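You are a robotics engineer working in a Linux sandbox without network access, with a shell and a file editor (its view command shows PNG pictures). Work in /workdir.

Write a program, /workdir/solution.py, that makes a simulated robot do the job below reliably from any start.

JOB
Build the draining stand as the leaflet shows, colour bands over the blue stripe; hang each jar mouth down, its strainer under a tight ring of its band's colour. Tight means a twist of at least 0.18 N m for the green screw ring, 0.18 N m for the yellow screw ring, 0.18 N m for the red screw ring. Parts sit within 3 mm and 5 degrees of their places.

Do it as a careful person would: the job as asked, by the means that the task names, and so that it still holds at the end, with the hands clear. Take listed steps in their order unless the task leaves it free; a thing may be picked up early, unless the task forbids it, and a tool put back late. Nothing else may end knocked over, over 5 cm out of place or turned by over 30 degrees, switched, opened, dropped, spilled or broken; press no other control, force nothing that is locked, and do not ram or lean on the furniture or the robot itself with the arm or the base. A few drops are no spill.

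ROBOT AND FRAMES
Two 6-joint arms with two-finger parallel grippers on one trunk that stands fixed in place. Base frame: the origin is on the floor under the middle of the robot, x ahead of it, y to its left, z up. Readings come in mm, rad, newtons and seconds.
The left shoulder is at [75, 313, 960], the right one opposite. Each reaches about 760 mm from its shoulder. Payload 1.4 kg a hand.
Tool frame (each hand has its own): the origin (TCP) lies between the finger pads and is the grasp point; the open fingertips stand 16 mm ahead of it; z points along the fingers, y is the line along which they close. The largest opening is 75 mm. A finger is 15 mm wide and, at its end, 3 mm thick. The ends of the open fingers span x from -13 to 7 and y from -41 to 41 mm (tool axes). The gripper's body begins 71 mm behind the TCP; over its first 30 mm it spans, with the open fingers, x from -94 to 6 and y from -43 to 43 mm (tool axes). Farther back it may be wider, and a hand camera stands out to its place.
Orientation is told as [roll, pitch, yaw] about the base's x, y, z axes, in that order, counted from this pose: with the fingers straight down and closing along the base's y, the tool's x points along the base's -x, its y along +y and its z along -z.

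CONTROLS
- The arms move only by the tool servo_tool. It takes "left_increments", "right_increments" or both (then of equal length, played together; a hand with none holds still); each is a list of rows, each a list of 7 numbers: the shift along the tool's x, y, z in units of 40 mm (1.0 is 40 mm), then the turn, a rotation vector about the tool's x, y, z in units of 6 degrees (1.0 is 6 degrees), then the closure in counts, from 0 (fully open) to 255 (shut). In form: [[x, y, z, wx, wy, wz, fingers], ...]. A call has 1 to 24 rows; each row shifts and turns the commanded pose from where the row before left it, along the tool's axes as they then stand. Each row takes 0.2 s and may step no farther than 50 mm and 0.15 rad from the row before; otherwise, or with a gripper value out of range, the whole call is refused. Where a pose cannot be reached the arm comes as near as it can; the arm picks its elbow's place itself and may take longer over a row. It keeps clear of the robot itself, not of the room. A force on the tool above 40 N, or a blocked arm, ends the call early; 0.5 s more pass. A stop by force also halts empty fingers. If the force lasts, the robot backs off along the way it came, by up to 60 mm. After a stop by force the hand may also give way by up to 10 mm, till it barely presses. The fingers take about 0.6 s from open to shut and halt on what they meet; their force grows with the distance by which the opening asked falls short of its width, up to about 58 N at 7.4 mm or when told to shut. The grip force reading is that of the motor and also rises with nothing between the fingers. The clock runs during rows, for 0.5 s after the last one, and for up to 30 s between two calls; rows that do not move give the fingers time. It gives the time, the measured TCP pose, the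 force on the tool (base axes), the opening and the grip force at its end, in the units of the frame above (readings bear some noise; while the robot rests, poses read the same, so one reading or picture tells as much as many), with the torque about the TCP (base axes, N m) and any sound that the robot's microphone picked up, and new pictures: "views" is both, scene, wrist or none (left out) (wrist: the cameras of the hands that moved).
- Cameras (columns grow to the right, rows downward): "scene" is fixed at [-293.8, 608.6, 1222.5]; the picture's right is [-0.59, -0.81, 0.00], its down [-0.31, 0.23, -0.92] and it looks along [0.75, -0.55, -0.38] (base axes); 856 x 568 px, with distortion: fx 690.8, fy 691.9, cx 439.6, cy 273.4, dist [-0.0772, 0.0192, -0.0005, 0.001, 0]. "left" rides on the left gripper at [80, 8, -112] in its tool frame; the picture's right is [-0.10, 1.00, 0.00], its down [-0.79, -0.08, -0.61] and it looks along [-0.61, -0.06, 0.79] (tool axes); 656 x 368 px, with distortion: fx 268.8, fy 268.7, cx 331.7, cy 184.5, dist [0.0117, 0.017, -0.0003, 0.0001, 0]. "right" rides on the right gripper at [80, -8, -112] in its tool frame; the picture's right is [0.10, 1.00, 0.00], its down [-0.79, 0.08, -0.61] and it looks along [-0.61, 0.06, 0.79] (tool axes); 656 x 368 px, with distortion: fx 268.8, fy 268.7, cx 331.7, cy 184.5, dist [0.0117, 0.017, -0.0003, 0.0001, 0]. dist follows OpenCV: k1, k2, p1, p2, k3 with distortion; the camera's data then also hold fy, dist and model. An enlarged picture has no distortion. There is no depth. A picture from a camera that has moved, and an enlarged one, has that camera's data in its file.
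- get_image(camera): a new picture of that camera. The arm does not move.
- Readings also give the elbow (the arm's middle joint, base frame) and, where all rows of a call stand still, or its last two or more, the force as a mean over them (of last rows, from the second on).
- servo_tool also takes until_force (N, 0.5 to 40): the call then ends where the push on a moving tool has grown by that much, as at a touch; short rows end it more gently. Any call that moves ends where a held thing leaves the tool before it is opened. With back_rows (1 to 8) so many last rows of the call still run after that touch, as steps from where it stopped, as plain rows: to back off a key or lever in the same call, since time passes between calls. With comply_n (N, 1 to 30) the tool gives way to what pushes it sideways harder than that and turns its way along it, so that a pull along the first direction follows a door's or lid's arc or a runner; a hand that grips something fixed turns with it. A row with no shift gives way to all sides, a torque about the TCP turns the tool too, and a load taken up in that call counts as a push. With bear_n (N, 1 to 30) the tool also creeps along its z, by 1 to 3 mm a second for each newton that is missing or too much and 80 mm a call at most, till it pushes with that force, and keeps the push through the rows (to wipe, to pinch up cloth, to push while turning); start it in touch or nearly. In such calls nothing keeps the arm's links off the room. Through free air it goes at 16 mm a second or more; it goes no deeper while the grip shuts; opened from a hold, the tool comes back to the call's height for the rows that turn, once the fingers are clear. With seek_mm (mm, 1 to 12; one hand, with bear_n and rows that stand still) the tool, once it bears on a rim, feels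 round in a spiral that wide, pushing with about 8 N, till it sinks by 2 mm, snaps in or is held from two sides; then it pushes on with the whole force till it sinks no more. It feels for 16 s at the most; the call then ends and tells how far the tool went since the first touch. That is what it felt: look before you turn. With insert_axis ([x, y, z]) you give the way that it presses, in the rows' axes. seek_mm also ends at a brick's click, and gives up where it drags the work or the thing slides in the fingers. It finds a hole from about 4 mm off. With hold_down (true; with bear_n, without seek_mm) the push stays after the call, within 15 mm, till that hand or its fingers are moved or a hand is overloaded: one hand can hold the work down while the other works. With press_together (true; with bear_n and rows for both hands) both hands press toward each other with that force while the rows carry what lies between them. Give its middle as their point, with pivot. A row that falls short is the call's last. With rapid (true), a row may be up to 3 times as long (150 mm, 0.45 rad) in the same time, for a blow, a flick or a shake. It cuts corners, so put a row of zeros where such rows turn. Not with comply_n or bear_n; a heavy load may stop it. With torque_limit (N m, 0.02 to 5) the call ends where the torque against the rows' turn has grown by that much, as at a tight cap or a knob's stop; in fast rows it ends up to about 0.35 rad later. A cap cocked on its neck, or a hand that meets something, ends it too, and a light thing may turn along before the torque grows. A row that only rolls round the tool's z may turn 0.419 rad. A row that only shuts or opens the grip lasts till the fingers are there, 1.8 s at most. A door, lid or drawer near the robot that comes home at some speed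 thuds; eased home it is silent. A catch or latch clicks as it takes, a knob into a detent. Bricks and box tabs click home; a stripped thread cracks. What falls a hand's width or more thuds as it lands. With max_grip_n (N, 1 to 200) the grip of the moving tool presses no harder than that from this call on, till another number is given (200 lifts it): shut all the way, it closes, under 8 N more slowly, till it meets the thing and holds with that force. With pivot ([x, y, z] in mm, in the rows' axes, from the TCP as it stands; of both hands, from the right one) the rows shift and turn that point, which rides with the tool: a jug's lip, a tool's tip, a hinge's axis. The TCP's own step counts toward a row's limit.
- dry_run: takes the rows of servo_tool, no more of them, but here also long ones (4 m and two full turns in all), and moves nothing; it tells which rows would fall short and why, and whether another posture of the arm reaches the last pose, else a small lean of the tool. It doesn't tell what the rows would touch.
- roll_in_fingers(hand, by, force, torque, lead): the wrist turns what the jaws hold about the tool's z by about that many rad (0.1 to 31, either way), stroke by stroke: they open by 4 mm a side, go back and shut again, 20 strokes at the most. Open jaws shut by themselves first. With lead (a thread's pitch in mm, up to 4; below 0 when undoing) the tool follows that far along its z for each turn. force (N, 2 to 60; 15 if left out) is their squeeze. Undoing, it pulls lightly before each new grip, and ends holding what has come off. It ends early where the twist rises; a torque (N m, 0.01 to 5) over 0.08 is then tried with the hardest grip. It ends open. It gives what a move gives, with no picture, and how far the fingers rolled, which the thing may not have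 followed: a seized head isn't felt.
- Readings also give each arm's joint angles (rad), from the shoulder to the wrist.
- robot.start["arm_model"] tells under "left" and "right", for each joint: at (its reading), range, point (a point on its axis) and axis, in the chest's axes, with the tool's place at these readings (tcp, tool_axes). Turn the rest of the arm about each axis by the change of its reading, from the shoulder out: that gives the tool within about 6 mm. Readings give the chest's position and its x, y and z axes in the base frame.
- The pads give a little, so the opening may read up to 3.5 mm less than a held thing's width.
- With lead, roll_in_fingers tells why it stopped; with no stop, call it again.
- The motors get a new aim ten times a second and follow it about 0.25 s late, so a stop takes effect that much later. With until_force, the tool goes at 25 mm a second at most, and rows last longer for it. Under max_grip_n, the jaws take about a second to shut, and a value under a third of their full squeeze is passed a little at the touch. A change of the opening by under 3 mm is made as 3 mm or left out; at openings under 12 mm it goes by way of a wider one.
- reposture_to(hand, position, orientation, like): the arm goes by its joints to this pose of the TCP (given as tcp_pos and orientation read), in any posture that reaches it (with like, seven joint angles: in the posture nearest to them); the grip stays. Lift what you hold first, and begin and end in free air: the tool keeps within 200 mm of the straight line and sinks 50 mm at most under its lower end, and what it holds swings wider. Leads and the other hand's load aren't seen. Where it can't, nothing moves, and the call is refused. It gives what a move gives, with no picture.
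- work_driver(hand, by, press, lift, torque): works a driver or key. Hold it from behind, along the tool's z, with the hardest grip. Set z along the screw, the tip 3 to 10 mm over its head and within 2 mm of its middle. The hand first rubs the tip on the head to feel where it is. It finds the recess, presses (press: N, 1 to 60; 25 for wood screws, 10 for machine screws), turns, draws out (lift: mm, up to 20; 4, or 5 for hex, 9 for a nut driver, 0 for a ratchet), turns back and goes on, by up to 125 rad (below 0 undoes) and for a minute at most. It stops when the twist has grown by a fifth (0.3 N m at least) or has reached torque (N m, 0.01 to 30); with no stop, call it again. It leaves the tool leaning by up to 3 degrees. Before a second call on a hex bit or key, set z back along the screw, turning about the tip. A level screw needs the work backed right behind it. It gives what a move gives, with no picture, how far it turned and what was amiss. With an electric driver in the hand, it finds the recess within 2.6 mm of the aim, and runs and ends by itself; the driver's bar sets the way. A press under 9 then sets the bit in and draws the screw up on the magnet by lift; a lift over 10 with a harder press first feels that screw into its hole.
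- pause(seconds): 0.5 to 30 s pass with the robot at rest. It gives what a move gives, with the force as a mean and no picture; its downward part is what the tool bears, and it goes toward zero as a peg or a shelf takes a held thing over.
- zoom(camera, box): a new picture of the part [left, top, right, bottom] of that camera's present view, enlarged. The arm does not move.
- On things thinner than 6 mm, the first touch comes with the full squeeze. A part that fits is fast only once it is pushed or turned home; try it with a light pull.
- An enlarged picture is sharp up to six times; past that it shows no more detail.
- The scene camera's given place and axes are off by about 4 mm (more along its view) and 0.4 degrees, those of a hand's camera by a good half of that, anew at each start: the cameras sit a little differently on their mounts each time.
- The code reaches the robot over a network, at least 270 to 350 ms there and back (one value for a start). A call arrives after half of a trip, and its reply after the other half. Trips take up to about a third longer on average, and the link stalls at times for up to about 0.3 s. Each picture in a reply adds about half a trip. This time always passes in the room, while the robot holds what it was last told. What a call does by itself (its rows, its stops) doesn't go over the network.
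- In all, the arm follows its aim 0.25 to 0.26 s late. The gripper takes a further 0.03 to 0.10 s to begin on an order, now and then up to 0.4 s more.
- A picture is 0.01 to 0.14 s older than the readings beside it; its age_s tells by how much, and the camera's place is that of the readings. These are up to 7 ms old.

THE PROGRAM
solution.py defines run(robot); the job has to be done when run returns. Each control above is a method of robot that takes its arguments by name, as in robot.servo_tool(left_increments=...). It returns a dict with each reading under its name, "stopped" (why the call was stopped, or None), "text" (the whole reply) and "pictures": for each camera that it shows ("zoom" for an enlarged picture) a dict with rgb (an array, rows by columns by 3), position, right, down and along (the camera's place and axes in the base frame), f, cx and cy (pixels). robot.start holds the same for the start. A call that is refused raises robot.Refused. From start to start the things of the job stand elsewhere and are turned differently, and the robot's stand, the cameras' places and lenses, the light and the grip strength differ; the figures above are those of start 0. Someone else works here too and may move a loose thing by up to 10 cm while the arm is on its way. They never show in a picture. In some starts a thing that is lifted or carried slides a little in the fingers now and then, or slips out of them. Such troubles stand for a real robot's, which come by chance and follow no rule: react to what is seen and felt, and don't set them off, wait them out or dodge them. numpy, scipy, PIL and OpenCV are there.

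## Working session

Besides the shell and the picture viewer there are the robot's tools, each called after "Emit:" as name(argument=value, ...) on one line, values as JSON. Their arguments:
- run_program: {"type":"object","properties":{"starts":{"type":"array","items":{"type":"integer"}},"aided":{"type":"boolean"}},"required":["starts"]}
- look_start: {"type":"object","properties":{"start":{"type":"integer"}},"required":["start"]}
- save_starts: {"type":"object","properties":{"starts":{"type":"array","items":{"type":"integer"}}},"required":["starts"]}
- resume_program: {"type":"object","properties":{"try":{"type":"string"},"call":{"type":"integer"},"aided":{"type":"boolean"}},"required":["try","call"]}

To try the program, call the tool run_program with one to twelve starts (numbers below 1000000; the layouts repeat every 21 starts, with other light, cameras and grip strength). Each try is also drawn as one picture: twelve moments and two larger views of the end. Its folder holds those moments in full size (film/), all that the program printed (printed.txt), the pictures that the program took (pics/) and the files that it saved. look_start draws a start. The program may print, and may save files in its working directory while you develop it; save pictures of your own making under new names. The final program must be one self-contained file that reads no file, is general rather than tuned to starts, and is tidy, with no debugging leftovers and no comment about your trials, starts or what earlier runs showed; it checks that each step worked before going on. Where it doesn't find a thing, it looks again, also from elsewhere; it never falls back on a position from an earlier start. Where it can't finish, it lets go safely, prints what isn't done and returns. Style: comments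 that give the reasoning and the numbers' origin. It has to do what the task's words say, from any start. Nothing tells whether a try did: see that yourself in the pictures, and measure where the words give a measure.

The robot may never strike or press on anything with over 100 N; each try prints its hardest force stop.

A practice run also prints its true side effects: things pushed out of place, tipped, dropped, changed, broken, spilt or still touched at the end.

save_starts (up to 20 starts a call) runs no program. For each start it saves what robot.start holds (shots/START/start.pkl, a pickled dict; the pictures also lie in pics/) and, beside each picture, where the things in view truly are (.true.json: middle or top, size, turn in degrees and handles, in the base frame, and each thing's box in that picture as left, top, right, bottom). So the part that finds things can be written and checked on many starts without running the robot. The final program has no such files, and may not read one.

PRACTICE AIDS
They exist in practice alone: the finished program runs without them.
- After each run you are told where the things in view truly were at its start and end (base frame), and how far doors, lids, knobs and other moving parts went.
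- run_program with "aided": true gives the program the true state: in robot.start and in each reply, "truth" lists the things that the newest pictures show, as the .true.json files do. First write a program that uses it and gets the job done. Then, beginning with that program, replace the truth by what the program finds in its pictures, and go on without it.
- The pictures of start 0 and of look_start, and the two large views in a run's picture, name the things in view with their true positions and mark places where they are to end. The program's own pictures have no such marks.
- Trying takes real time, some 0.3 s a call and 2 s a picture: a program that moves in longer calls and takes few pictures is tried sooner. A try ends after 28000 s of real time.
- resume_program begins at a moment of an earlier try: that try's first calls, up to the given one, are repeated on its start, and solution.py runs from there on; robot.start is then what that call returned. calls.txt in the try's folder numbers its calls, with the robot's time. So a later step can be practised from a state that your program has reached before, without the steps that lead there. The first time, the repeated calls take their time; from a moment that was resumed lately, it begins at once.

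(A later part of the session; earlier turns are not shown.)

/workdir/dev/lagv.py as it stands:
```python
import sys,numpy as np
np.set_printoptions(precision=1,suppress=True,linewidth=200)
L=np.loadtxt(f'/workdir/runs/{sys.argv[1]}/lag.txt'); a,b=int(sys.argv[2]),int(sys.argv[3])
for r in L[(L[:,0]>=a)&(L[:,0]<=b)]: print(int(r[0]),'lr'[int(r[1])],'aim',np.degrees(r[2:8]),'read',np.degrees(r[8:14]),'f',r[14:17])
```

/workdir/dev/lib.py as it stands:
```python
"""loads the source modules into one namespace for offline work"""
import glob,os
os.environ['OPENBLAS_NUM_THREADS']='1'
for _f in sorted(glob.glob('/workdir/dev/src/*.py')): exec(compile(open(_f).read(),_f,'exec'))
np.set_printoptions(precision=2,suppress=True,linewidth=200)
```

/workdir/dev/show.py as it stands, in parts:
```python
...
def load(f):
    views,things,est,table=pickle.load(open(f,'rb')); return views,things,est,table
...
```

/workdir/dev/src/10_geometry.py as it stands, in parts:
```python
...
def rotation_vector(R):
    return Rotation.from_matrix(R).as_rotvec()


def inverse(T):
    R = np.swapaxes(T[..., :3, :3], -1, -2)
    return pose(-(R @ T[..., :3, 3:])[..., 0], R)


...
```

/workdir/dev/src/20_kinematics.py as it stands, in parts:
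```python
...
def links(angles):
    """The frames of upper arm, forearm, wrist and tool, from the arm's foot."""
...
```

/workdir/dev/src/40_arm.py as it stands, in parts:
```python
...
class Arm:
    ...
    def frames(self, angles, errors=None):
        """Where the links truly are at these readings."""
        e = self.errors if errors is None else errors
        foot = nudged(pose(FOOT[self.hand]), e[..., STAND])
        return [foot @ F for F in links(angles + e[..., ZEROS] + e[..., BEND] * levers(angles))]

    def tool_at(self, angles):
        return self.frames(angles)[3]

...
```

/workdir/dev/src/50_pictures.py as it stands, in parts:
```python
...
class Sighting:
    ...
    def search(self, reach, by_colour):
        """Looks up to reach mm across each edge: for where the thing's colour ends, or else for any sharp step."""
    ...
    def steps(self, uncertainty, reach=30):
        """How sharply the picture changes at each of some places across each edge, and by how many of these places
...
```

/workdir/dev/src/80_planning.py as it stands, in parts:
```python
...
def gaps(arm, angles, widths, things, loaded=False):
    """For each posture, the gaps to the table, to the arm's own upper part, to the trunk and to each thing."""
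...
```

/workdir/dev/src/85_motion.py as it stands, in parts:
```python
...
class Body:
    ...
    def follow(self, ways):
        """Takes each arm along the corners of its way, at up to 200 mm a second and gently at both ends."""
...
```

```bash
cd /workdir/dev; cat src/30_shapes.py | sed -n 95,240p; grep -rn "short" /workdir/runs/*/printed.txt | grep -v "^/workdir/runs/022" | head -5 | cut -c1-400; ls /workdir/dev
```

```text
class Shape:
    """bodies: its solid. edges: its sharp edges. sides: (radius, z0, z1) of its round walls, whose outline depends
    on where the eye is. rests: the ways in which it can lie on a level top, the usual one first. coloured, opaque:
    how many of the bodies, if not all, show its colour, and hide its own far edges."""

    def __init__(self, bodies, edges=(), sides=(), rests=(), coloured=None, opaque=None):
        self.bodies, self.sides, self.rests = bodies, sides, rests
        self.coloured, self.opaque = bodies[:coloured], bodies[:opaque]
        self.edges = np.vstack([np.zeros((0, 6)), *edges])
        self.corners = np.vstack([body.corners for body in bodies])
        self.radius = norm(self.corners).max()
        self.round = bool(sides)

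    def distance(self, points):
        return np.min([body.distance(points) for body in self.bodies], axis=0)

    def hides(self, eye, points, skin=0.8):
        return np.any([body.hides(eye, points, skin) for body in self.bodies], axis=0)

    def filling(self):
        """Points some 12 mm apart that stand for the solid when it is carried."""
        low, high = self.corners.min(0), self.corners.max(0)
        points = np.c_[tuple(grid(*[np.linspace(a, b, 2 + int((b - a) / 14)) for a, b in zip(low, high)]))]
        return np.vstack([self.corners[::2], points[np.abs(self.distance(points) + 1) < 3]])

    def outline(self, eye):
        edges = [self.edges]
        for radius, z0, z1 in self.sides:
            if norm(eye[:2]) > 1.1 * radius:
                for a in np.arctan2(eye[1], eye[0]) + np.array([-1, 1]) * np.arccos(radius / norm(eye[:2])):
                    x, y = radius * np.cos(a), radius * np.sin(a)
                    edges.append(line((x, y, z0), (x, y, z1), step=max(2.0, (z1 - z0) / 14), margin=0.5))
        return np.vstack(edges)


ENDS = (-SOCKET_X, SOCKET_X)
LEAFLET = np.array([(x, y, z) for x in (-210, 210) for y, z in ((-96, 6), (51.5, 263.5), (-40, 6))])
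# A jar is clear, with walls 2.5 mm thick. Its inner edges show best, and its colour only within them.
JAR_INSIDE, JAR_NECK = drum(25.8, -48.5, 30.5), drum(NECK_RADIUS, 30, JAR_HALF)
JAR_BODY = drum(JAR_RADIUS, -JAR_HALF, JAR_SHOULDER)
JAR_RIMS = [circle(r, z) for r, z in ((JAR_RADIUS, -JAR_HALF), (25.4, -48), (25.4, 30), (JAR_RADIUS, JAR_SHOULDER))]
JAR_WALLS = [(JAR_RADIUS, -JAR_HALF, JAR_SHOULDER), (25.4, -48, 30)]
RING_RIMS = [(14.8, RING_HALF), (22.2, RING_HALF), (23.2, -RING_HALF)]
STANDING, LYING = Rest(0, 0, JAR_HALF, 45, 0, 0), Rest(0, 1, JAR_RADIUS, JAR_RADIUS, 360, 1)
SHAPES = {
    "trunk": Shape([box(215, 450, 0, 895, -85), drum(60, 0, 2000)]),  # the robot's own platform and mast
    "board": Shape(
        [box(135, 150, BOARD - 1.5, BOARD), box(135, 150, 0, BOARD)], [rectangle(135, 150, BOARD, step=10, margin=5)],
        rests=[Rest(0, 0, 0, 9.5, 180)], coloured=1),
    "leaflet": Shape(  # an A3 card that leans back by 30 degrees on a prop
        [Convex(LEAFLET), Convex([(x, y, z) for x in (-208, 208) for y, z in ((-80, 0), (96, 0), (56, 255))])],
        [line(*LEAFLET[list(ends)], step=12) for ends in ((0, 3), (0, 1), (3, 4), (1, 4))],
        rests=[Rest(2, -1.5, 0, 6.5, 90)], coloured=1),  # it faces the robot
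    "holder": Shape([box(11, 30.5, -LEG_HALF, 12 - LEG_HALF)]),  # these two are told in the frame of the part on them
    "trestles": Shape([box(4, 37, -20, -BAR_HALF, x) for x in (-106, 106)]),
    "unknown": Shape([box(500, 900, 0, 80, 630)]),  # where things may stand that haven't been seen
    "cloth": Shape([box(105, 52, 0, 55)], rests=[Rest(0, 0, 0, 15, 180)]),
    "dish": Shape(
        [box(141, 54, 0, 13.7, holes=[box(136.7, 49.7, DISH_FLOOR, 99)])]
        + [box(10.3, 30.3, 0, SOCKET_TOP, x, holes=[box(6.4, 26.4, DISH_FLOOR, 99, x)]) for x in ENDS],
        [rectangle(a, b, z, step=7, margin=10) for a, b, z in ((141, 54, 13.7), (136.7, 49.7, 13.7), (141, 54, 0))]
        + [rectangle(a, b, SOCKET_TOP, x, step=3, margin=2) for x in ENDS for a, b in ((10.3, 30.3), (6.4, 26.4))],
        rests=[Rest(0, 0, 0, 2.5, 180)]),
    "leg": Shape(
        [box(5, 25, -LEG_HALF, LEG_SHOULDER), box(5, 14, LEG_SHOULDER, 37.5), box(3.5, 12, 37.5, LEG_HALF)],
        [uprights(5, 25, -LEG_HALF, LEG_SHOULDER, step=4), uprights(5, 14, LEG_SHOULDER, 37.5, step=3, margin=1),
         rectangle(3.5, 12, LEG_HALF, step=3), rectangle(5, 25, -LEG_HALF, step=3)]
        + [rectangle(5, 5.5, LEG_SHOULDER, y=y, step=3) for y in (-19.5, 19.5)],
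        rests=[Rest(0, 0, LEG_HALF, 45, 180, 1.5), Rest(1, 1, 5, 9, 360, 0), Rest(0, 1, 25, 30, 360)]),
    "bar": Shape(
        [box(138, 37, -BAR_HALF, BAR_HALF, holes=[drum(24.6, -99, 99, x) for x in HOLES]
             + [box(5.7, 14.8, -99, 99, x) for x in ENDS])],
        [rectangle(138, 37, z, step=7) for z in (-BAR_HALF, BAR_HALF)]
        + [circle(24.5, BAR_HALF, 28, x) for x in HOLES]
        + [rectangle(5.7, 14.8, BAR_HALF, x, step=3) for x in ENDS],
        rests=[Rest(0, 0, 20, 23, 180), Rest(0, 0, BAR_HALF, 7, 180, 0)]),  # it comes on trestles, 16 mm high
    "ring": Shape(
        [drum(23, -RING_HALF, 5.5, holes=[drum(19.5, -9, 5)]), drum(21.8, 5, RING_HALF, holes=[drum(14.7, 4, 9)])],
        [circle(r, z) for r, z in RING_RIMS + [(19.7, -RING_HALF)]],
        [(23.2, -RING_HALF, 5)], [Rest(0, 0, RING_HALF, 14, 0, 0), Rest(0, 2, RING_HALF, 2, 0), Rest(0, 1, 23, 38, 360)]),
    "strainer": Shape(
        [drum(19, STRAINER_HALF - FLANGE, STRAINER_HALF), drum(15.9, -5.2, STRAINER_HALF - FLANGE),
         drum(14.5, -STRAINER_HALF, 0)],
        [circle(19.3, STRAINER_HALF), circle(19.3, STRAINER_HALF - FLANGE), circle(14, STRAINER_HALF),
         circle(14.7, -STRAINER_HALF)], [(15.9, -5, 4)],
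        [Rest(0, 0, STRAINER_HALF, 12, 0, 0), Rest(0, 2, STRAINER_HALF, 1.5, 0)],
        coloured=1),  # the plug mirrors whatever it stands on
    "jar": Shape(
        [JAR_INSIDE, JAR_NECK, JAR_BODY],
        JAR_RIMS + [circle(NECK_RADIUS, JAR_HALF), circle(17.1, JAR_HALF), circle(17, 30, 20)],
        JAR_WALLS + [(NECK_RADIUS, JAR_SHOULDER + 2, JAR_HALF)],
        [STANDING, LYING, Rest(0, 2, JAR_HALF, 57, 0)], coloured=2, opaque=0),
    "capped jar": Shape(
        [drum(23, RING_HOME - 8, RING_HOME + 5.5), drum(21.8, RING_HOME + 5, RING_HOME + 8), JAR_INSIDE, JAR_NECK, JAR_BODY],
        JAR_RIMS + [circle(r, RING_HOME + z) for r, z in RING_RIMS],
        JAR_WALLS + [(23.2, RING_HOME - 8, RING_HOME + 5)],
        [STANDING, LYING, Rest(0, 2, RING_HOME + RING_HALF, 57, 0)], coloured=4, opaque=2),
}

# The hand, in the tool's frame. A finger is a plate with a straight front edge (x = 7) and a back edge that flares
# toward the root; it thickens from 3 mm at the tip. Each row holds z, the back edge's x and the thickness.
FINGER = np.array([(17, -2, 3), (10, -8, 3.2), (2, -14, 3.6), (-8, -23, 6), (-18, -33, 9), (-30, -47, 13),
                   (-39, -68, 16), (-46, -97, 19), (-60, -97, 20)])
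WIDEST = 75.0


def finger_balls():
    balls = []
    for z, back, thick in FINGER[:-1]:
        r = thick / 2
        for x in np.linspace(back + r, 7 - r, 2 + int((7 - back - 2 * r) / max(2.2 * r, 6))):
            balls.append((x, r, z - r * (z > 16), r + 0.3))
    return np.array(balls)


FINGER_BALLS = finger_balls()
HAND_BALLS = np.array(
    [(x, y, -68, 15) for x in (-82, -57, -32, -7) for y in (-32, 0, 32)]  # the plate that the fingers run on
    + [(-88, 0, -92, 17), (-44, 0, -98, 33), (-44, 0, -132, 33), (-44, 0, -166, 36)]  # the motors behind it
    + [(x, 0, -120, 8) for x in (-5, 12, 29, 46, 63)] + [(89, -5, -120, 18), (89, 5, -120, 18)])  # stick and camera
LINK_BALLS = (np.array([(0, 0, z, 45) for z in (-5, 60, 130, 200, 264)]),
              np.array([(-60, 0, z, 38) for z in (50, 105, 160, 215)]),
              np.array([(0, 0, 0, 40), (-35, 0, 25, 38), (-55, 0, 64, 36), (-82, 0, 64, 36)]))


def hand_balls(tools, widths):
    """Centres and radii of balls that fill the hand, for tool poses with their openings."""
    balls = np.vstack([FINGER_BALLS, FINGER_BALLS * [1, -1, 1, 1], HAND_BALLS])
    sides = np.repeat([0.5, -0.5, 0], [len(FINGER_BALLS), len(FINGER_BALLS), len(HAND_BALLS)])
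    apart = np.asarray(widths)[..., None] * tools[..., :3, 1]
    return carry(tools, balls[:, :3]) + sides[:, None] * apart[..., None, :], balls[:, 3]


def hand_shape(width, spare):
    """What of the hand its own camera can see, grown by spare mm."""
    bodies = [box(55 + spare, 62 + spare, -110, -50 + spare, -45)]
    for side, rows in itertools.product((-1, 1), (FINGER[:6], FINGER[5:])):
        bodies.append(Convex([(x, side * (width / 2 + y), z + spare * (z > 16)) for z, back, thick in rows
                              for x in (back - spare, 7 + spare) for y in (-spare / 3, thick + spare)]))
    return Shape(bodies)

/workdir/runs/003_start0/printed.txt:31:left hand would fall short: row 1, 2 (row 1: joint 4 at its end (1 is at the shoulder); short by 180.0 mm and 0.0 rad; no clear posture reaches the last pose from here) dict_keys(['stopped', 'text', 'left hand would fall short', 'truth', 'pictures'])
/workdir/runs/011_start0/printed.txt:12:[71 161s] short 2.154860313061249 [-0.7 -0.3 -2.2 -0.2  0.2 -0. ]
/workdir/runs/011_start0/printed.txt:31:[129 245s] short 1.7651058164718734 [-0.9 -0.1 -1.8 -0.1  0.2  0. ]
/workdir/runs/012_start0/printed.txt:12:[183 328s] short 1.1143187902451928
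/workdir/runs/012_start0/printed.txt:28:[237 404s] short -1.9403081450298032
__pycache__
a.py
boxpnp.py
cal1.py
cal1_0.pkl
cal1_14.pkl
cal1_8.pkl
cal1_9.pkl
cal2.py
cal2_0.pkl
cal2_14.pkl
cal2_8.pkl
cal2_9.pkl
cal3.py
cal4.py
cal5.py
devrun.py
dims.py
dims2.py
e1.py
e2.py
ed.py
eng.py
est
grip_view.py
h1.txt
h2.txt
k2.py
kin.py
lagplot.py
lagv.py
lib.py
meas.py
mock.py
mont.py
o1.txt
o2.txt
off.py
rig.py
scan.py
sheet.py
show.py
src
src_bak1
src_bak2
stepplot.py
survey.pkl
survey_design.py
t1.py
t2.py
t3.py
t4.py
t_a.py
t_board.py
t_col.py
t_false.py
t_find.py
t_first.py
t_fix.py
t_hand.py
t_held.py
t_hint.py
t_zoom.py
trace.txt
truecal.pkl
v.py
```

```bash
cd /workdir/dev; cat > /workdir/solution.py <<'E'
import sys
sys.path.insert(0,'/workdir/dev')
from devrun import *
def rows_of(arm,path):
    tools=links(np.vstack([arm.aim,path]))[3]; steps=inverse(tools[:-1])@tools[1:]
    return np.c_[steps[:,:3,3]/40,rotation_vector(steps[:,:3,:3])/(6*DEG),np.zeros(len(steps))].tolist()
def run(robot):
    w=Job(robot); L,R=w.arms['left'],w.arms['right']
    w.follow({a:[PARKED[a.hand]] for a in (L,R)})
    def dry(arm,goal):
        path=np.linspace(arm.aim,goal,25)[1:]
        r=robot.dry_run(**{arm.hand+'_increments':rows_of(arm,path)}); return path,r
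    for arm,g in ((R,[60.5,-49.5,154,31.6,14.7,26.1]),(R,[48.7,65.7,40.3,30.2,12,-103.2]),(L,[70.3,19.8,129.8,22.3,23.9,-100.9]),(R,[50,-20,140,40,0,0])):
        p,r=dry(arm,np.array(g)*DEG); print(r['text'][:700])
    rng=np.random.default_rng(0); out=[]
    t0=time.time()
    while len(out)<900 and time.time()-t0<420:
        arm=(L,R)[len(out)%2]
        g=rng.uniform(LOWEST,HIGHEST); T=arm.tool_at(g)
        if T[2,3]<760 or T[2,2]>0.5 or T[0,3]<100 or T[2,3]>1200: continue
        try: p,r=dry(arm,g)
        except robot.Refused as e: continue
        out.append((arm.hand,p,r['text']))
    pickle.dump((out,L.angles,R.angles),open('dry.pkl','wb')); print(len(out))
    path=np.linspace(R.aim,np.array([60.5,-49.5,154,31.6,14.7,26.1])*DEG,25)[1:]
    r=robot.servo_tool(right_increments=rows_of(R,path)); print({k:v for k,v in r.items() if k not in('text','pictures') and not k.startswith(('left','chest'))}); print(r['text'][:500])
    for i in range(2):
        r=robot.servo_tool(right_increments=[[0]*7]*3); print(r['right_tcp_pos'],r['text'][:300])
E

```

```text
(no output)
```

Emit:
run_program(starts=[10])

```text
start 10: the program ran to its end; ended at 292 s after 709 calls; force stops 0; side effects: none; picture: runs/023_start10/film.png
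truly, at the start (base frame, mm): drip dish middle [472.0, 40.0, 746.0], turned -96.0 degrees; holed bar middle [456.0, 425.0, 765.0], turned -1.0 degrees; stand leg middle [544.0, 313.0, 785.0], turned -91.0 degrees; stand leg middle [542.0, 253.0, 785.0], turned -91.0 degrees; sprouting jar middle [309.0, -14.0, 786.0], turned 170.0 degrees; mesh strainer middle [331.0, 70.0, 741.0], turned 148.0 degrees; sprouting jar middle [603.0, -108.0, 786.0], turned -147.0 degrees; mesh strainer middle [403.0, -204.0, 751.0], turned 105.0 degrees; sprouting jar middle [446.0, -384.0, 796.0], turned -76.0 degrees; mesh strainer middle [738.0, -368.0, 741.0], turned -96.0 degrees; green screw ring middle [507.0, 503.0, 743.0], turned -174.0 degrees; yellow screw ring middle [354.0, 317.0, 753.0], turned -91.0 degrees; red screw ring middle [444.0, 315.0, 753.0], turned -91.0 degrees; draining stand parts board middle [446.0, -269.0, 740.0], turned -93.0 degrees; draining stand parts board middle [454.0, 345.0, 748.0], turned -91.0 degrees
truly, at the end (base frame, mm): drip dish middle [472.0, 40.0, 746.0], turned -96.0 degrees; holed bar middle [456.0, 425.0, 765.0], turned -1.0 degrees; stand leg middle [544.0, 313.0, 785.0], turned -91.0 degrees; stand leg middle [542.0, 253.0, 785.0], turned -91.0 degrees; sprouting jar middle [309.0, -14.0, 786.0], turned 170.0 degrees; mesh strainer middle [331.0, 70.0, 741.0], turned 148.0 degrees; sprouting jar middle [603.0, -108.0, 786.0], turned -147.0 degrees; mesh strainer middle [403.0, -204.0, 751.0], turned 105.0 degrees; sprouting jar middle [446.0, -384.0, 796.0], turned -76.0 degrees; mesh strainer middle [738.0, -368.0, 741.0], turned -96.0 degrees; green screw ring middle [507.0, 503.0, 743.0], turned -174.0 degrees;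 yellow screw ring middle [354.0, 317.0, 753.0], turned -91.0 degrees; red screw ring middle [444.0, 315.0, 753.0], turned -91.0 degrees; draining stand parts board middle [446.0, -269.0, 740.0], turned -93.0 degrees; draining stand parts board middle [454.0, 345.0, 748.0], turned -91.0 degrees
right hand would fall short: row 13, 14, 15, 16, 17, 18, 19, 20, 21, 22, 23, 24 (row 13: the arm would meet the robot's body; short by 14.0 mm and 0.07 rad; another posture of the arm reaches the last pose)
every row is in reach
every row is in reach
every row is in reach
701
{'stopped': None, 'time': 288.4, 'right_tcp_pos': [252.7, -305.1, 947.4], 'right_orientation': [0.005, -0.524, -0.225], 'right_ft_force': [0.5, -0.2, 1.0], 'right_torque': [0.01, -0.01, 0.01], 'right_grip_width': 75.0, 'right_gripper_force': 0.1, 'right_joint angles': [0.028, -0.649, 0.0, 2.429, 0.85, 1.691, 0.22], 'right_elbow': [-79.9, -303.7, 1170.2], 'right hand out of reach, approached as far as the arm can': "row 13 (row 13: the arm would meet the robot's body; short by 15.0 mm and 0.07 rad)", "right joints allow a turn about the tool's z of": [1.92, 0.0]}
time: 288.4
left_tcp_pos: [163.2, 446.8, 972.1]
left_orientation: [0.0, -0.258, 0.958]
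left_ft_force: [0.3, 0.7, -1.3]
left_torque: [0.0, 0.01, -0.02]
left_grip_width: 75.0
left_gripper_force: 0.2
left_joint angles: [-0.958, -0.435, 0.0, 2.182, 1.136, 1.571, 0.0]
left_elbow: [8.0, 224.9, 1199.2]
right_tcp_pos: [252.7, -305.1, 947.4]
right_orientation: [0.005, -0.524, -0.225]
right_ft_force: [0.5, -0.2, 1.0]
right_torque: [0.01, -0.01, 0.01]
right_grip_width: 75.0
right_gripper_force: 0.1
right_j
[252.7, -305.1, 947.3] time: 289.9
left_tcp_pos: [163.2, 446.8, 972.1]
left_orientation: [0.0, -0.258, 0.958]
left_ft_force: [0.1, -0.1, -0.2]
left_mean force: [0.48, 0.18, 0.17]
left_torque: [-0.02, 0.0, -0.03]
left_grip_width: 75.0
left_gripper_force: 0.1
left_joint angles: [-0.958, -0.435, 0.0, 2.182, 1.136, 1.571, 0.0
[252.6, -305.1, 947.3] time: 291.4
left_tcp_pos: [163.2, 446.8, 972.1]
left_orientation: [0.0, -0.258, 0.958]
left_ft_force: [0.1, -0.3, -0.6]
left_mean force: [-0.01, -0.09, 0.09]
left_torque: [0.0, 0.0, -0.01]
left_grip_width: 75.0
left_gripper_force: 0.1
left_joint angles: [-0.958, -0.435, 0.0, 2.182, 1.136, 1.571, 0.0
```

```bash
cd /workdir/dev; cat > t_dry.py <<'E'
from lib import *
import pickle,re,collections
out,La,Ra=pickle.load(open('/workdir/runs/023_start10/dry.pkl','rb'))
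st=pickle.load(open('/workdir/shots/10/start.pkl','rb')); arms={h:Arm(h,st) for h in HANDS}
for a in arms.values(): a.errors=a.errors*0
C=collections.Counter(); rec=[]
for h,p,t in out:
    m=re.search(r'\(row (\d+): ([^;]*);',t)
    C[m.group(2)[:40] if m else 'ok']+=1
    if m: rec.append((m.group(2),h,p[int(m.group(1))-1],p,t))
print(C)
for why,h,q,p,t in sorted(rec,key=lambda r:(r[0],r[1],r[2][1]))[:150:2]:
    a=arms[h]; o=arms[HANDS[1-HANDS.index(h)]]
    g=gaps(a,q[None],75,[])[0]; F=a.frames(q)
    print(why[-18:],h[0],(q/DEG).round(),'gaps',g.round(),'elbow',F[1][:3,3].round(),'wrist',F[2][:3,3].round(),'tcp',F[3][:3,3].round())
E
python t_dry.py
```

```text
Counter({'ok': 550, "the arm would meet the robot's body": 144, 'the arm would meet the other arm': 7})
meet the other arm l [-90.  15.  97. -10. -21.  43.] gaps [ 45.  45. -42.] elbow [  59.  211. 1215.] wrist [  57.  -38. 1177.] tcp [ 144. -245. 1100.]
meet the other arm l [-84.  36.  73. -16. -51.  58.] gaps [ 45.  45. -10.] elbow [  78.  127. 1175.] wrist [ 104. -123. 1153.] tcp [ 271. -254. 1122.]
meet the other arm l [-95.  42.  92. -34. -60.  98.] gaps [ 45.  45. -64.] elbow [  43.  103. 1155.] wrist [  25. -113. 1025.] tcp [ 180. -245. 1008.]
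meet the other arm r [ 88.  75.  61. -83.  80. 113.] gaps [ 45.  45. -47.] elbow [  68.  -25. 1027.] wrist [ 74. 188. 891.] tcp [234. 287. 990.]
t the robot's body l [-22. -55. 135.  62. -47. -11.] gaps [45. 27. 45.] elbow [-122.  374. 1111.] wrist [  91.  287. 1213.] tcp [ 214.  361. 1034.]
t the robot's body l [-20. -47. 143.  70. -22.  18.] gaps [45. -5. 20.] elbow [-101.  359. 1141.] wrist [ 133.  273. 1175.] tcp [170. 339. 948.]
t the robot's body l [ 10. -43. 137.  55. -37. -10.] gaps [45. 34. 45.] elbow [ -99.  272. 1152.] wrist [ 145.  315. 1197.] tcp [203. 420. 994.]
t the robot's body l [ 41. -26. 140.  51.   1. -15.] gaps [45. 30. 26.] elbow [ -12.  238. 1198.] wrist [ 176.  400. 1152.] tcp [200. 403. 909.]
t the robot's body l [ 66. -22. 137.  68.  16.  -8.] gaps [45. 17.  3.] elbow [  29.  229. 1205.] wrist [ 128.  455. 1155.] tcp [154. 383. 926.]
t the robot's body l [-10. -19. 143.  66. -34. -49.] gaps [45. 16. 15.] elbow [  -4.  311. 1210.] wrist [ 229.  272. 1123.] tcp [174. 348. 901.]
t the robot's body l [ 53. -17. 138.  54.   5.   2.] gaps [45. 30.  2.] elbow [  26.  256. 1213.] wrist [ 172.  447. 1138.] tcp [167. 422. 895.]
t the robot's body l [-21. -12. 144.  41. -34.   1.] gaps [45. 24. 45.] elbow [  27.  313. 1218.] wrist [ 234.  232. 1100.] tcp [250. 325. 884.]
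t the robot's body l [ 46. -11. 137.  58.  15.   4.] gaps [45. 27. 19.] elbow [  38.  277. 1219.] wrist [ 201.  446. 1127.] tcp [192. 377. 894.]
t the robot's body l [ 10.  -9. 153.  34. -24. -70.] gaps [45. 45. 32.] elbow [  38.  296. 1221.] wrist [ 229.  329. 1058.] tcp [216. 357. 815.]
t the robot's body l [ 72.  -4. 137.  54.  -2. -26.] gaps [ 45.  45. -20.] elbow [  60.  301. 1223.] wrist [ 129.  511. 1102.] tcp [121. 444. 868.]
t the robot's body l [ 52.  -4. 137.  62.  20.  24.] gaps [45. 28.  0.] elbow [  61.  302. 1223.] wrist [ 196.  476. 1101.] tcp [166. 372. 883.]
t the robot's body l [  3.  -2. 140.  52. -16. -20.] gaps [45. 29. 44.] elbow [  70.  301. 1224.] wrist [ 280.  312. 1084.] tcp [197. 338. 856.]
t the robot's body l [ 72.   3. 151.  21.  44. -66.] gaps [45. 45.  2.] elbow [  70.  331. 1224.] wrist [ 120.  486. 1031.] tcp [256. 438. 863.]
t the robot's body l [ 85.   5. 154.  48.  60. -75.] gaps [ 45.  45. -37.] elbow [  64.  344. 1223.] wrist [  75.  486. 1015.] tcp [234. 408. 912.]
t the robot's body l [ 14.   7. 140.  47. -24.  -9.] gaps [45. 29. 29.] elbow [ 109.  312. 1222.] wrist [ 290.  357. 1052.] tcp [181. 394. 840.]
t the robot's body l [ -2.   8. 135.  58.  -3.  38.] gaps [45. 45. 27.] elbow [ 118.  298. 1221.] wrist [ 312.  289. 1060.] tcp [192. 331. 852.]
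t the robot's body l [ 68.  10. 135.  70.  27.  20.] gaps [ 45.  15. -17.] elbow [  84.  359. 1220.] wrist [ 157.  537. 1057.] tcp [153. 362. 892.]
t the robot's body l [ 69.  13. 125.  70.  26.  21.] gaps [45. 45. -9.] elbow [  90.  376. 1217.] wrist [ 165.  569. 1074.] tcp [167. 412. 890.]
t the robot's body l [ 52.  15. 123.  69.   6.  -1.] gaps [45. 45. -3.] elbow [ 116.  370. 1215.] wrist [ 244.  532. 1071.] tcp [167. 404. 878.]
t the robot's body l [ 37.  17. 127.  72. -23.  -6.] gaps [45. 41. -5.] elbow [ 137.  357. 1213.] wrist [ 293.  473. 1052.] tcp [123. 424. 890.]
t the robot's body l [  4.  18. 135.  54.  -1.  14.] gaps [45. 45. 29.] elbow [ 162.  307. 1211.] wrist [ 326.  318. 1020.] tcp [179. 321. 826.]
t the robot's body l [-73.  26. 132.  37. -49.  41.] gaps [ 45.  45. -15.] elbow [  98.  172. 1198.] wrist [141.  28. 995.] tcp [259. 139. 848.]
t the robot's body l [-18.  29. 123.  71. -12.  -9.] gaps [45. 45. 28.] elbow [ 202.  253. 1190.] wrist [ 362.  200. 1002.] tcp [186. 288. 858.]
t the robot's body l [103.  35. 137.  40.  54.  13.] gaps [ 23.  45. -15.] elbow [  21.  465. 1177.] wrist [ -0. 558. 944.] tcp [155. 460. 813.]
t the robot's body l [ 42.  39. 133.  74.  52.  78.] gaps [ 45.  45. -49.] elbow [ 198.  423. 1166.] wrist [270. 487. 933.] tcp [194. 280. 852.]
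t the robot's body l [ 82.  43. 125.  56.  55. -82.] gaps [20. 45. -3.] elbow [  90.  499. 1152.] wrist [106. 606. 924.] tcp [251. 485. 834.]
t the robot's body l [-82.  47.  78.  54. -69. -47.] gaps [ 45.  45. -33.] elbow [  90.   90. 1141.] wrist [ 123. -143. 1049.] tcp [261. -96. 884.]
t the robot's body l [-67.  48. 111.  78. -70.  43.] gaps [45. 45.  9.] elbow [ 145.  102. 1137.] wrist [202. -29. 930.] tcp [314. 132. 901.]
t the robot's body l [-14.  57. 158. -81. -76. 110.] gaps [-8. 45. 31.] elbow [ 295.  240. 1102.] wrist [204. 264. 868.] tcp [307. 414. 827.]
t the robot's body l [-76.  71.  70. -55. -58.  53.] gaps [45. 45. -3.] elbow [ 124.   39. 1048.] wrist [ 172. -159.  898.] tcp [ 359. -250.  882.]
t the robot's body r [-66. -74. 126.  48. -58.  45.] gaps [ 45.  45. -16.] elbow [ -33.  -86. 1033.] wrist [  29. -229. 1231.] tcp [ 225. -285. 1177.]
t the robot's body r [-12. -45. 140.  64.  28.  36.] gaps [45. 22. 45.] elbow [-103. -266. 1147.] wrist [ 141. -317. 1186.] tcp [ 179. -382.  956.]
t the robot's body r [-37. -44. 138.  65.  32.  30.] gaps [45. 24. 45.] elbow [ -71. -201. 1149.] wrist [ 127. -351. 1194.] tcp [ 125. -435.  969.]
t the robot's body r [ -5. -36. 136.  64.  -1.  11.] gaps [45. 19. 45.] elbow [ -73. -288. 1175.] wrist [ 178. -311. 1188.] tcp [ 198. -302.  944.]
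t the robot's body r [-66. -33. 142.  70. -18.  34.] gaps [45. -3. 13.] elbow [   9. -188. 1182.] wrist [ 113. -417. 1160.] tcp [ 169. -356.  935.]
t the robot's body r [-16. -30. 136.  63.   6.  -2.] gaps [45. 19. 45.] elbow [ -47. -270. 1189.] wrist [ 195. -338. 1179.] tcp [ 193. -357.  936.]
t the robot's body r [-27. -26. 150.  55.  18. -27.] gaps [ 45.  15. -13.] elbow [ -26. -256. 1197.] wrist [ 185. -364. 1113.] tcp [ 127. -412.  885.]
t the robot's body r [ 16. -24. 141.  73.  10. -23.] gaps [45. -1.  2.] elbow [ -24. -324. 1201.] wrist [ 212. -257. 1143.] tcp [ 147. -322.  918.]
t the robot's body r [-103.  -22.  159.   25.  -62.  -68.] gaps [ 45.  45. -35.] elbow [  78. -222. 1204.] wrist [  31. -429. 1068.] tcp [ 145. -499.  884.]
t the robot's body r [-21. -13. 135.  72.  27.   7.] gaps [45. 12.  4.] elbow [  23. -286. 1217.] wrist [ 246. -373. 1139.] tcp [ 131. -403.  931.]
t the robot's body r [-19. -10. 135.  68.  23.  15.] gaps [45. 13. 18.] elbow [  35. -291. 1220.] wrist [ 256. -368. 1127.] tcp [ 149. -390.  912.]
t the robot's body r [-27.  -8. 140.  49.  20.  18.] gaps [45. 29. 16.] elbow [  47. -293. 1222.] wrist [ 244. -394. 1101.] tcp [ 181. -413.  868.]
t the robot's body r [-21.  -6. 141.  60.  17. -19.] gaps [45. 27. -6.] elbow [  53. -297. 1223.] wrist [ 253. -375. 1090.] tcp [ 138. -397.  880.]
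t the robot's body r [-48.  -3. 159.  19. -56.  24.] gaps [45. 23. 16.] elbow [  64. -304. 1224.] wrist [ 167. -418. 1024.] tcp [ 259. -298.  870.]
t the robot's body r [-69.  -2. 137.  60.   2.  32.] gaps [ 45.  45. -35.] elbow [  63. -309. 1224.] wrist [ 141. -512. 1096.] tcp [ 123. -416.  871.]
t the robot's body r [-72.  -1. 136.  53. -28.  -7.] gaps [45. 40. -6.] elbow [  64. -313. 1224.] wrist [ 131. -520. 1095.] tcp [ 178. -429.  879.]
t the robot's body r [-67.   1. 136.  56.  -5.  14.] gaps [ 45.  40. -33.] elbow [  69. -322. 1224.] wrist [ 152. -518. 1088.] tcp [ 138. -421.  864.]
t the robot's body r [-59.   4. 135.  59.  -6.  22.] gaps [ 45.  45. -19.] elbow [  79. -332. 1223.] wrist [ 184. -509. 1078.] tcp [ 156. -397.  864.]
t the robot's body r [-80.   6. 136.  50. -26. -35.] gaps [45. 45.  6.] elbow [  69. -348. 1222.] wrist [ 105. -544. 1067.] tcp [ 140. -454.  844.]
t the robot's body r [ 78.   7. 146.  57.  67. -10.] gaps [45. 21. -1.] elbow [  71. -249. 1222.] wrist [ 105.  -88. 1030.] tcp [ 236. -223.  939.]
t the robot's body r [ 74.   8. 156. -35.  29. -20.] gaps [45. 45.  3.] elbow [  76. -244. 1221.] wrist [ 109. -124. 1002.] tcp [236. -15. 836.]
t the robot's body r [-22.  11. 138.  67.  20. -40.] gaps [ 45.  33. -22.] elbow [ 124. -326. 1219.] wrist [ 289. -393. 1042.] tcp [ 115. -413.  881.]
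t the robot's body r [ 23.  14. 139.  46.   9.   9.] gaps [45. 32. 30.] elbow [ 135. -268. 1217.] wrist [ 286. -203. 1025.] tcp [ 183. -268.  814.]
t the robot's body r [ 59.  14. 142.  44.  50. -59.] gaps [45. 45. 11.] elbow [ 105. -227. 1216.] wrist [ 183.  -96. 1015.] tcp [ 275. -238.  880.]
t the robot's body r [-25.  15. 126.  68.  34.  23.] gaps [45. 45.  8.] elbow [ 140. -337. 1215.] wrist [ 322. -423. 1062.] tcp [ 159. -432.  888.]
t the robot's body r [ 22.  16. 146.  28. -40.  96.] gaps [45. 45. 19.] elbow [ 147. -265. 1213.] wrist [ 269. -217.  998.] tcp [193. -97. 825.]
t the robot's body r [-47.  17. 141.  66. -17.  49.] gaps [ 45.  13. -36.] elbow [ 125. -371. 1213.] wrist [ 225. -479. 1008.] tcp [ 163. -295.  869.]
t the robot's body r [-63.  17. 130.  52. -18.  -5.] gaps [45. 45. -2.] elbow [ 105. -388. 1212.] wrist [ 187. -552. 1039.] tcp [ 176. -425.  833.]
t the robot's body r [ 21.  22. 141.  52.  50.  66.] gaps [ 45.  45. -26.] elbow [ 172. -257. 1204.] wrist [ 290. -212.  987.] tcp [ 199. -356.  825.]
t the robot's body r [ 75.  23. 123. -15.  51.   4.] gaps [45. 45. 15.] elbow [  92. -180. 1203.] wrist [ 139.   -2. 1031.] tcp [290.  69. 879.]
t the robot's body r [ 49.  23. 136.  58.  34. -19.] gaps [45. 45. 23.] elbow [ 142. -206. 1202.] wrist [236. -98. 994.] tcp [ 212. -286.  858.]
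t the robot's body r [-19.  26. 126.  67.  23.  27.] gaps [45. 45.  4.] elbow [ 187. -343. 1198.] wrist [ 347. -396. 1011.] tcp [ 165. -386.  851.]
t the robot's body r [-61.  30. 132.  43. -44.  -8.] gaps [36. 45.  2.] elbow [ 134. -433. 1188.] wrist [ 198. -548.  973.] tcp [ 233. -385.  813.]
t the robot's body r [ 62.  32. 139.  44.  65.  27.] gaps [ 45.  45. -24.] elbow [ 137. -158. 1183.] wrist [182. -75. 950.] tcp [ 247. -254.  840.]
t the robot's body r [ 56.  38. 104.  66.  -9. -51.] gaps [44. 45. 13.] elbow [ 161. -149. 1169.] wrist [ 272.   17. 1015.] tcp [ 201. -101.  812.]
t the robot's body r [ 41.  40. 127.  69.  37. -52.] gaps [43. 45. 30.] elbow [ 202. -175. 1163.] wrist [ 288. -100.  938.] tcp [ 247. -308.  856.]
t the robot's body r [-53.  43. 114.  67.  -7. -17.] gaps [ 26.  45. -11.] elbow [ 181. -460. 1152.] wrist [ 270. -580.  950.] tcp [ 156. -417.  808.]
t the robot's body r [ 83.  49.  98. -27.  73.  25.] gaps [ 28.  45. -13.] elbow [  88.  -83. 1133.] wrist [111.  98. 959.] tcp [276. 181. 854.]
t the robot's body r [  2.  50. 157. -75. -60.  50.] gaps [-3. 45. 18.] elbow [ 283. -291. 1128.] wrist [ 224. -293.  883.] tcp [ 294. -130.  776.]
t the robot's body r [ 74.  70.  86. -62.  34.  61.] gaps [14. 45. -1.] elbow [ 136.  -43. 1051.] wrist [179. 105. 851.] tcp [304. 309. 814.]
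```

```bash
cd /workdir/runs; python ../dev/lagv.py 022_start12 690 779 | grep " l aim" | awk 'NR%2==0' | cut -c1-150 | tail -32; grep -n "!!" 022_start*/say.txt | grep -v "\[\]" | cut -c1-250 | head -20; grep -c "!! .*\[\]" 022_start*/say.txt
```

```text
697 l aim [-70.6  31.8 101.9  47.3 -23.8  78.6] read [-70.4  30.6 101.8  47.9 -25.7  79. ] f [-0.7 -0.6  4.3]
699 l aim [-70.4  31.4 102.6  47.4 -23.2  78.9] read [-70.5  30.3 102.2  47.7 -25.5  79.1] f [ 0.6 -2.8  3.7]
701 l aim [-70.5  29.3 101.3  49.7 -25.5  79.1] read [-70.6  29.5 102.2  50.8 -25.8  79.3] f [ 0.4  0.3 -2.3]
706 l aim [-71.1  30.4  97.5  52.9 -26.7  76.5] read [-70.9  30.   98.4  54.4 -25.8  76.7] f [-0.6  1.1 -0.4]
708 l aim [-71.1  30.9  97.2  53.2 -26.8  76.5] read [-71.   30.5  98.2  54.4 -25.9  76.7] f [ 0.2  0.1 -0.3]
710 l aim [-71.1  31.   97.3  53.1 -26.8  76.5] read [-71.   30.6  98.2  54.3 -25.9  76.6] f [-0.9  0.7 -0.2]
715 l aim [-71.2  30.5  99.7  50.5 -26.8  77. ] read [-71.   30.6 100.5  51.9 -25.9  76.9] f [-0.2 -0.6  0.2]
717 l aim [-71.2  31.1  99.3  50.8 -26.7  76.9] read [-71.   30.5 100.4  51.9 -25.8  77.3] f [0.4 0.5 0.1]
719 l aim [-71.2  31.2  99.3  50.8 -26.6  76.9] read [-71.   30.6 100.4  51.9 -25.8  77.3] f [-0.7  0.3  1.2]
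721 l aim [-71.2  31.6 100.5  47.5 -26.9  76.6] read [-71.   30.7 100.8  50.9 -26.7  76.8] f [-1.6  0.6  4.2]
723 l aim [-70.9  31.  101.8  50.9 -23.   77. ] read [-70.8  30.  101.7  52.3 -25.1  77.2] f [ 0.1 -3.8  2.2]
725 l aim [-70.8  29.  100.8  54.3 -25.1  77.3] read [-70.5  29.4 101.6  55.7 -25.1  77.5] f [ 0.5 -0.7 -2.2]
730 l aim [-70.   28.8  99.5  51.8 -26.6  78.3] read [-69.9  28.6 100.4  53.1 -25.6  78.5] f [-0.2  0.3 -0.6]
732 l aim [-70.3  29.4  99.2  52.2 -26.6  78. ] read [-70.1  28.9 100.2  53.3 -25.7  78.3] f [-0.1  0.4 -0.7]
734 l aim [-70.3  29.5  99.2  52.2 -26.6  78. ] read [-70.   29.3  99.7  53.9 -25.7  78.3] f [-0.1  0.1  0.1]
739 l aim [-70.3  29.9 100.9  49.4 -26.6  77.7] read [-70.   29.3 102.1  50.6 -25.8  78.2] f [-0.7  1.2  0. ]
741 l aim [-70.   30.3 100.7  49.8 -26.4  77.9] read [-70.   29.8 101.6  50.9 -25.8  78.2] f [-0.6  0.  -1.1]
743 l aim [-69.9  30.2 100.8  49.8 -26.4  77.9] read [-69.7  29.8 101.6  51.1 -25.6  78.2] f [ 0.5 -0.1 -0.7]
745 l aim [-70.3  30.7 102.1  46.3 -26.7  77.7] read [-70.1  29.8 102.2  49.8 -26.6  77.8] f [-1.9  0.8  3.8]
747 l aim [-69.9  30.3 103.4  51.3 -23.1  78.1] read [-69.5  28.9 104.   54.3 -25.1  78.3] f [ 1.1 -0.1  5.8]
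749 l aim [-69.5  27.8 103.1  56.2 -25.1  78.3] read [-69.2  27.8 104.3  57.3 -25.1  78.7] f [-0.8  1.4 -1.4]
754 l aim [-70.1  29.2  99.4  51.7 -26.4  77.7] read [-69.8  28.7 100.5  53.  -25.4  78.1] f [ 0.5  0.5 -0.2]
756 l aim [-70.1  29.7  99.2  51.9 -26.5  77.8] read [-69.8  29.  100.4  53.  -25.4  78.2] f [-0.6  1.  -0.3]
758 l aim [-70.1  29.8  99.1  51.9 -26.5  77.8] read [-69.8  29.2 100.1  53.4 -25.4  78.1] f [0.1 0.9 0.1]
763 l aim [-70.4  30.4 100.5  49.4 -26.4  77.7] read [-69.9  29.6 101.5  50.7 -25.5  77.9] f [ 0.8 -2.  -1.3]
765 l aim [-70.3  30.6 100.2  49.9 -26.2  77.7] read [-70.   30.  101.4  50.9 -25.6  78. ] f [-0.7  0.2 -1.1]
767 l aim [-70.3  30.7 100.1  50.1 -26.2  77.7] read [-70.   30.2 101.1  51.3 -25.5  77.9] f [-0.2  1.8  1.4]
769 l aim [-70.5  31.1 101.5  46.5 -26.5  77.7] read [-70.2  30.7 101.8  48.7 -26.2  77.7] f [ 0.7 -0.4  2.5]
771 l aim [-70.5  32.  102.2  45.  -26.5  77.7] read [-70.2  30.7 102.1  48.2 -26.7  77.7] f [-0.4 -0.2  4.5]
773 l aim [-70.   31.  103.6  48.4 -23.5  77.8] read [-69.8  29.7 103.7  50.3 -25.6  77.9] f [ 1.  -0.2  4. ]
775 l aim [-69.7  28.7 102.8  52.2 -25.6  77.9] read [-69.5  29.  104.   55.4 -25.7  77.9] f [-0.2 -1.5 -1.5]
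779 l aim [-69.4  23.2  96.5  68.6 -25.7  78.1] read [-69.1  24.5  96.1  72.5 -25.   78.1] f [ 0.4  0.4 -1. ]
022_start14/say.txt:265:   !! 861 ['heard: thud', 'stopped in row 19 (right hand): the held thing left the tool; the commanded pose is now the measured one']
022_start6/say.txt:147:   !! 481 ['heard: thud', 'stopped in row 13 (right hand): the held thing left the tool; the commanded pose is now the measured one']
022_start6/say.txt:234:   !! 816 ['stopped in row 9 (right hand): the held thing left the tool; the commanded pose is now the measured one']
022_start0/say.txt:0
022_start10/say.txt:3
022_start11/say.txt:0
022_start12/say.txt:2
022_start13/say.txt:0
022_start14/say.txt:0
022_start16/say.txt:7
022_start2/say.txt:0
022_start3/say.txt:24
022_start6/say.txt:0
022_start8/say.txt:0
022_start9/say.txt:0
```

```bash
cd /workdir/runs; grep -n "!! .*\[\]" 022_start12/say.txt; sed -n '/^\[6[6-9][0-9]/,/^\[782/p' 022_start12/say.txt | cut -c1-200 | grep -v -E "measure|off" | head -40; grep -E "^77[5-9] " 022_start12/trace.txt | cut -c1-200; python ../dev/lagv.py 022_start12 660 690 | grep " l aim" | cut -c1-150
```

```text
178:   !! 699 []
194:   !! 773 []
[673 1105s] short 5.983610632563909
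   !! 699 []
[699 1137s] short 5.619500843129572
[723 1170s] short 9.63832000040361
[747 1203s] short 11.466297822622664
   !! 773 []
[773 1236s] short 6.583134652420881
[775 1238s] XX put Stuck("the strainer doesn't go in")
[775 1238s] >> recover the strainer doesn't go in
[779 1245s] >> stow left
[779 1245s] >> put strainer 
[782 1261s] XX put Mishap('the left hand has met something')
775 1238s servo_tool l rows 1 sum [ 4.5  0.1 -9.   0.   0.   0. ] grip 255 -> p [278.9, 30.5, 866.0] w 36.4 f [-0.2, -1.5, -1.5] t [-0.06, 0.0, -0.02] 
777 1242s servo_tool l rows 3 sum [  2.8 -18.4   5.5   4.2   0.9   1.8] grip 255 -> p [272.4, 43.8, 866.7] w 36.4 f [0.4, -1.5, -0.4] t [-0.01, 0.05, 0.02] 
778 1243s servo_tool r rows 1 sum [ 1.7 -0.5 -1.  -0.1  0.  -0.4] grip 0 -> p [331.4, -129.4, 937.4] w 74.6 f [2.3, -0.3, -0.7] t [-0.01, 0.02, 0.0] 
779 1245s servo_tool l rows 9 sum [ 30.5  -4.6 -57.6   0.    0.    0. ] grip 255 -> p [274.5, 44.7, 928.0] w 36.4 f [0.4, 0.4, -1.0] t [-0.01, 0.0, 0.03] 
661 l aim [-70.5  29.9  96.6  53.5 -25.2  77.9] read [-70.3  30.3  97.2  53.1 -25.1  78.3] f [ 0.1 -0.2  0.2]
665 l aim [-70.4  31.3  97.8  51.6 -25.2  77.5] read [-70.2  30.8  97.9  51.6 -25.1  78. ] f [ 0.   0.  -0.1]
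666 l aim [-70.4  31.3  98.   51.6 -25.2  77.5] read [-70.3  30.9  98.3  51.4 -25.2  77.9] f [ 0.2 -1.   0.9]
667 l aim [-70.4  31.8  98.2  51.  -25.2  77.5] read [-70.3  31.3  98.6  50.7 -25.2  77.8] f [ 0.  -0.6  1.3]
668 l aim [-70.4  32.4  98.3  50.5 -25.2  77.4] read [-70.2  31.8  98.8  50.1 -25.   78. ] f [-0.8  0.5 -0.5]
669 l aim [-70.4  32.8  98.6  49.7 -25.2  77.4] read [-70.2  32.1  98.9  49.7 -25.   77.9] f [-1.1 -1.6  1.7]
670 l aim [-70.4  33.2  99.   49.  -25.2  77.4] read [-70.3  32.1  99.   49.6 -25.3  77.8] f [-0.7 -1.4  2.9]
671 l aim [-70.4  33.6  99.3  48.2 -25.2  77.4] read [-70.4  32.1  99.3  49.1 -25.7  77.8] f [-0.4 -0.2  4.5]
672 l aim [-70.4  33.   99.8  48.8 -23.   77.7] read [-70.4  31.8  99.7  48.9 -25.3  78.2] f [-0.8 -1.3  3.4]
673 l aim [-70.4  32.7 100.2  48.6 -22.7  78.1] read [-70.2  31.4 100.3  49.3 -25.1  78.5] f [-1.2  1.2  4. ]
674 l aim [-70.2  31.4 100.3  49.3 -25.1  78.5] read [-70.   31.3 100.3  49.6 -25.5  78.8] f [ 0.  -1.7  0.2]
675 l aim [-70.2  30.4  99.4  51.2 -25.1  78.5] read [-69.9  30.5 100.2  51.2 -25.5  78.8] f [ 0.1  0.7 -0.7]
679 l aim [-70.7  30.7  96.1  54.  -26.3  76.7] read [-70.3  30.5  96.9  54.1 -26.1  77.2] f [-0.3  2.4 -0.4]
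680 l aim [-70.7  31.   96.   54.2 -26.5  76.7] read [-70.3  30.5  97.   53.9 -26.1  77.3] f [ 0.1  0.3 -0.2]
681 l aim [-70.8  31.2  95.9  54.2 -26.5  76.7] read [-70.3  30.7  96.5  54.4 -26.2  77.2] f [-0.8  0.8 -0.2]
682 l aim [-70.8  31.2  96.   54.2 -26.6  76.6] read [-70.2  30.7  96.5  54.4 -26.2  77.2] f [-0.1  1.7 -0.2]
683 l aim [-70.8  31.2  96.   54.1 -26.6  76.6] read [-70.4  30.7  96.6  54.  -26.5  77. ] f [ 0.6 -0.4 -0.3]
687 l aim [-70.8  30.3 100.1  50.  -26.1  78.6] read [-70.4  30.6 100.4  50.2 -26.5  78.9] f [-0.6 -0.3 -2.4]
688 l aim [-70.8  30.3  99.9  50.  -26.   78.5] read [-70.4  30.6 100.4  50.1 -26.5  78.8] f [ 0.4  0.  -0.1]
689 l aim [-70.8  30.3  99.8  50.  -26.   78.5] read [-70.4  30.6 100.4  50.1 -26.5  78.9] f [ 0.2 -0.3 -0.8]
690 l aim [-70.8  30.3  99.8  50.1 -25.9  78.4] read [-70.4  30.6 100.4  50.1 -26.5  78.9] f [ 0.1 -1.5 -0.5]
```

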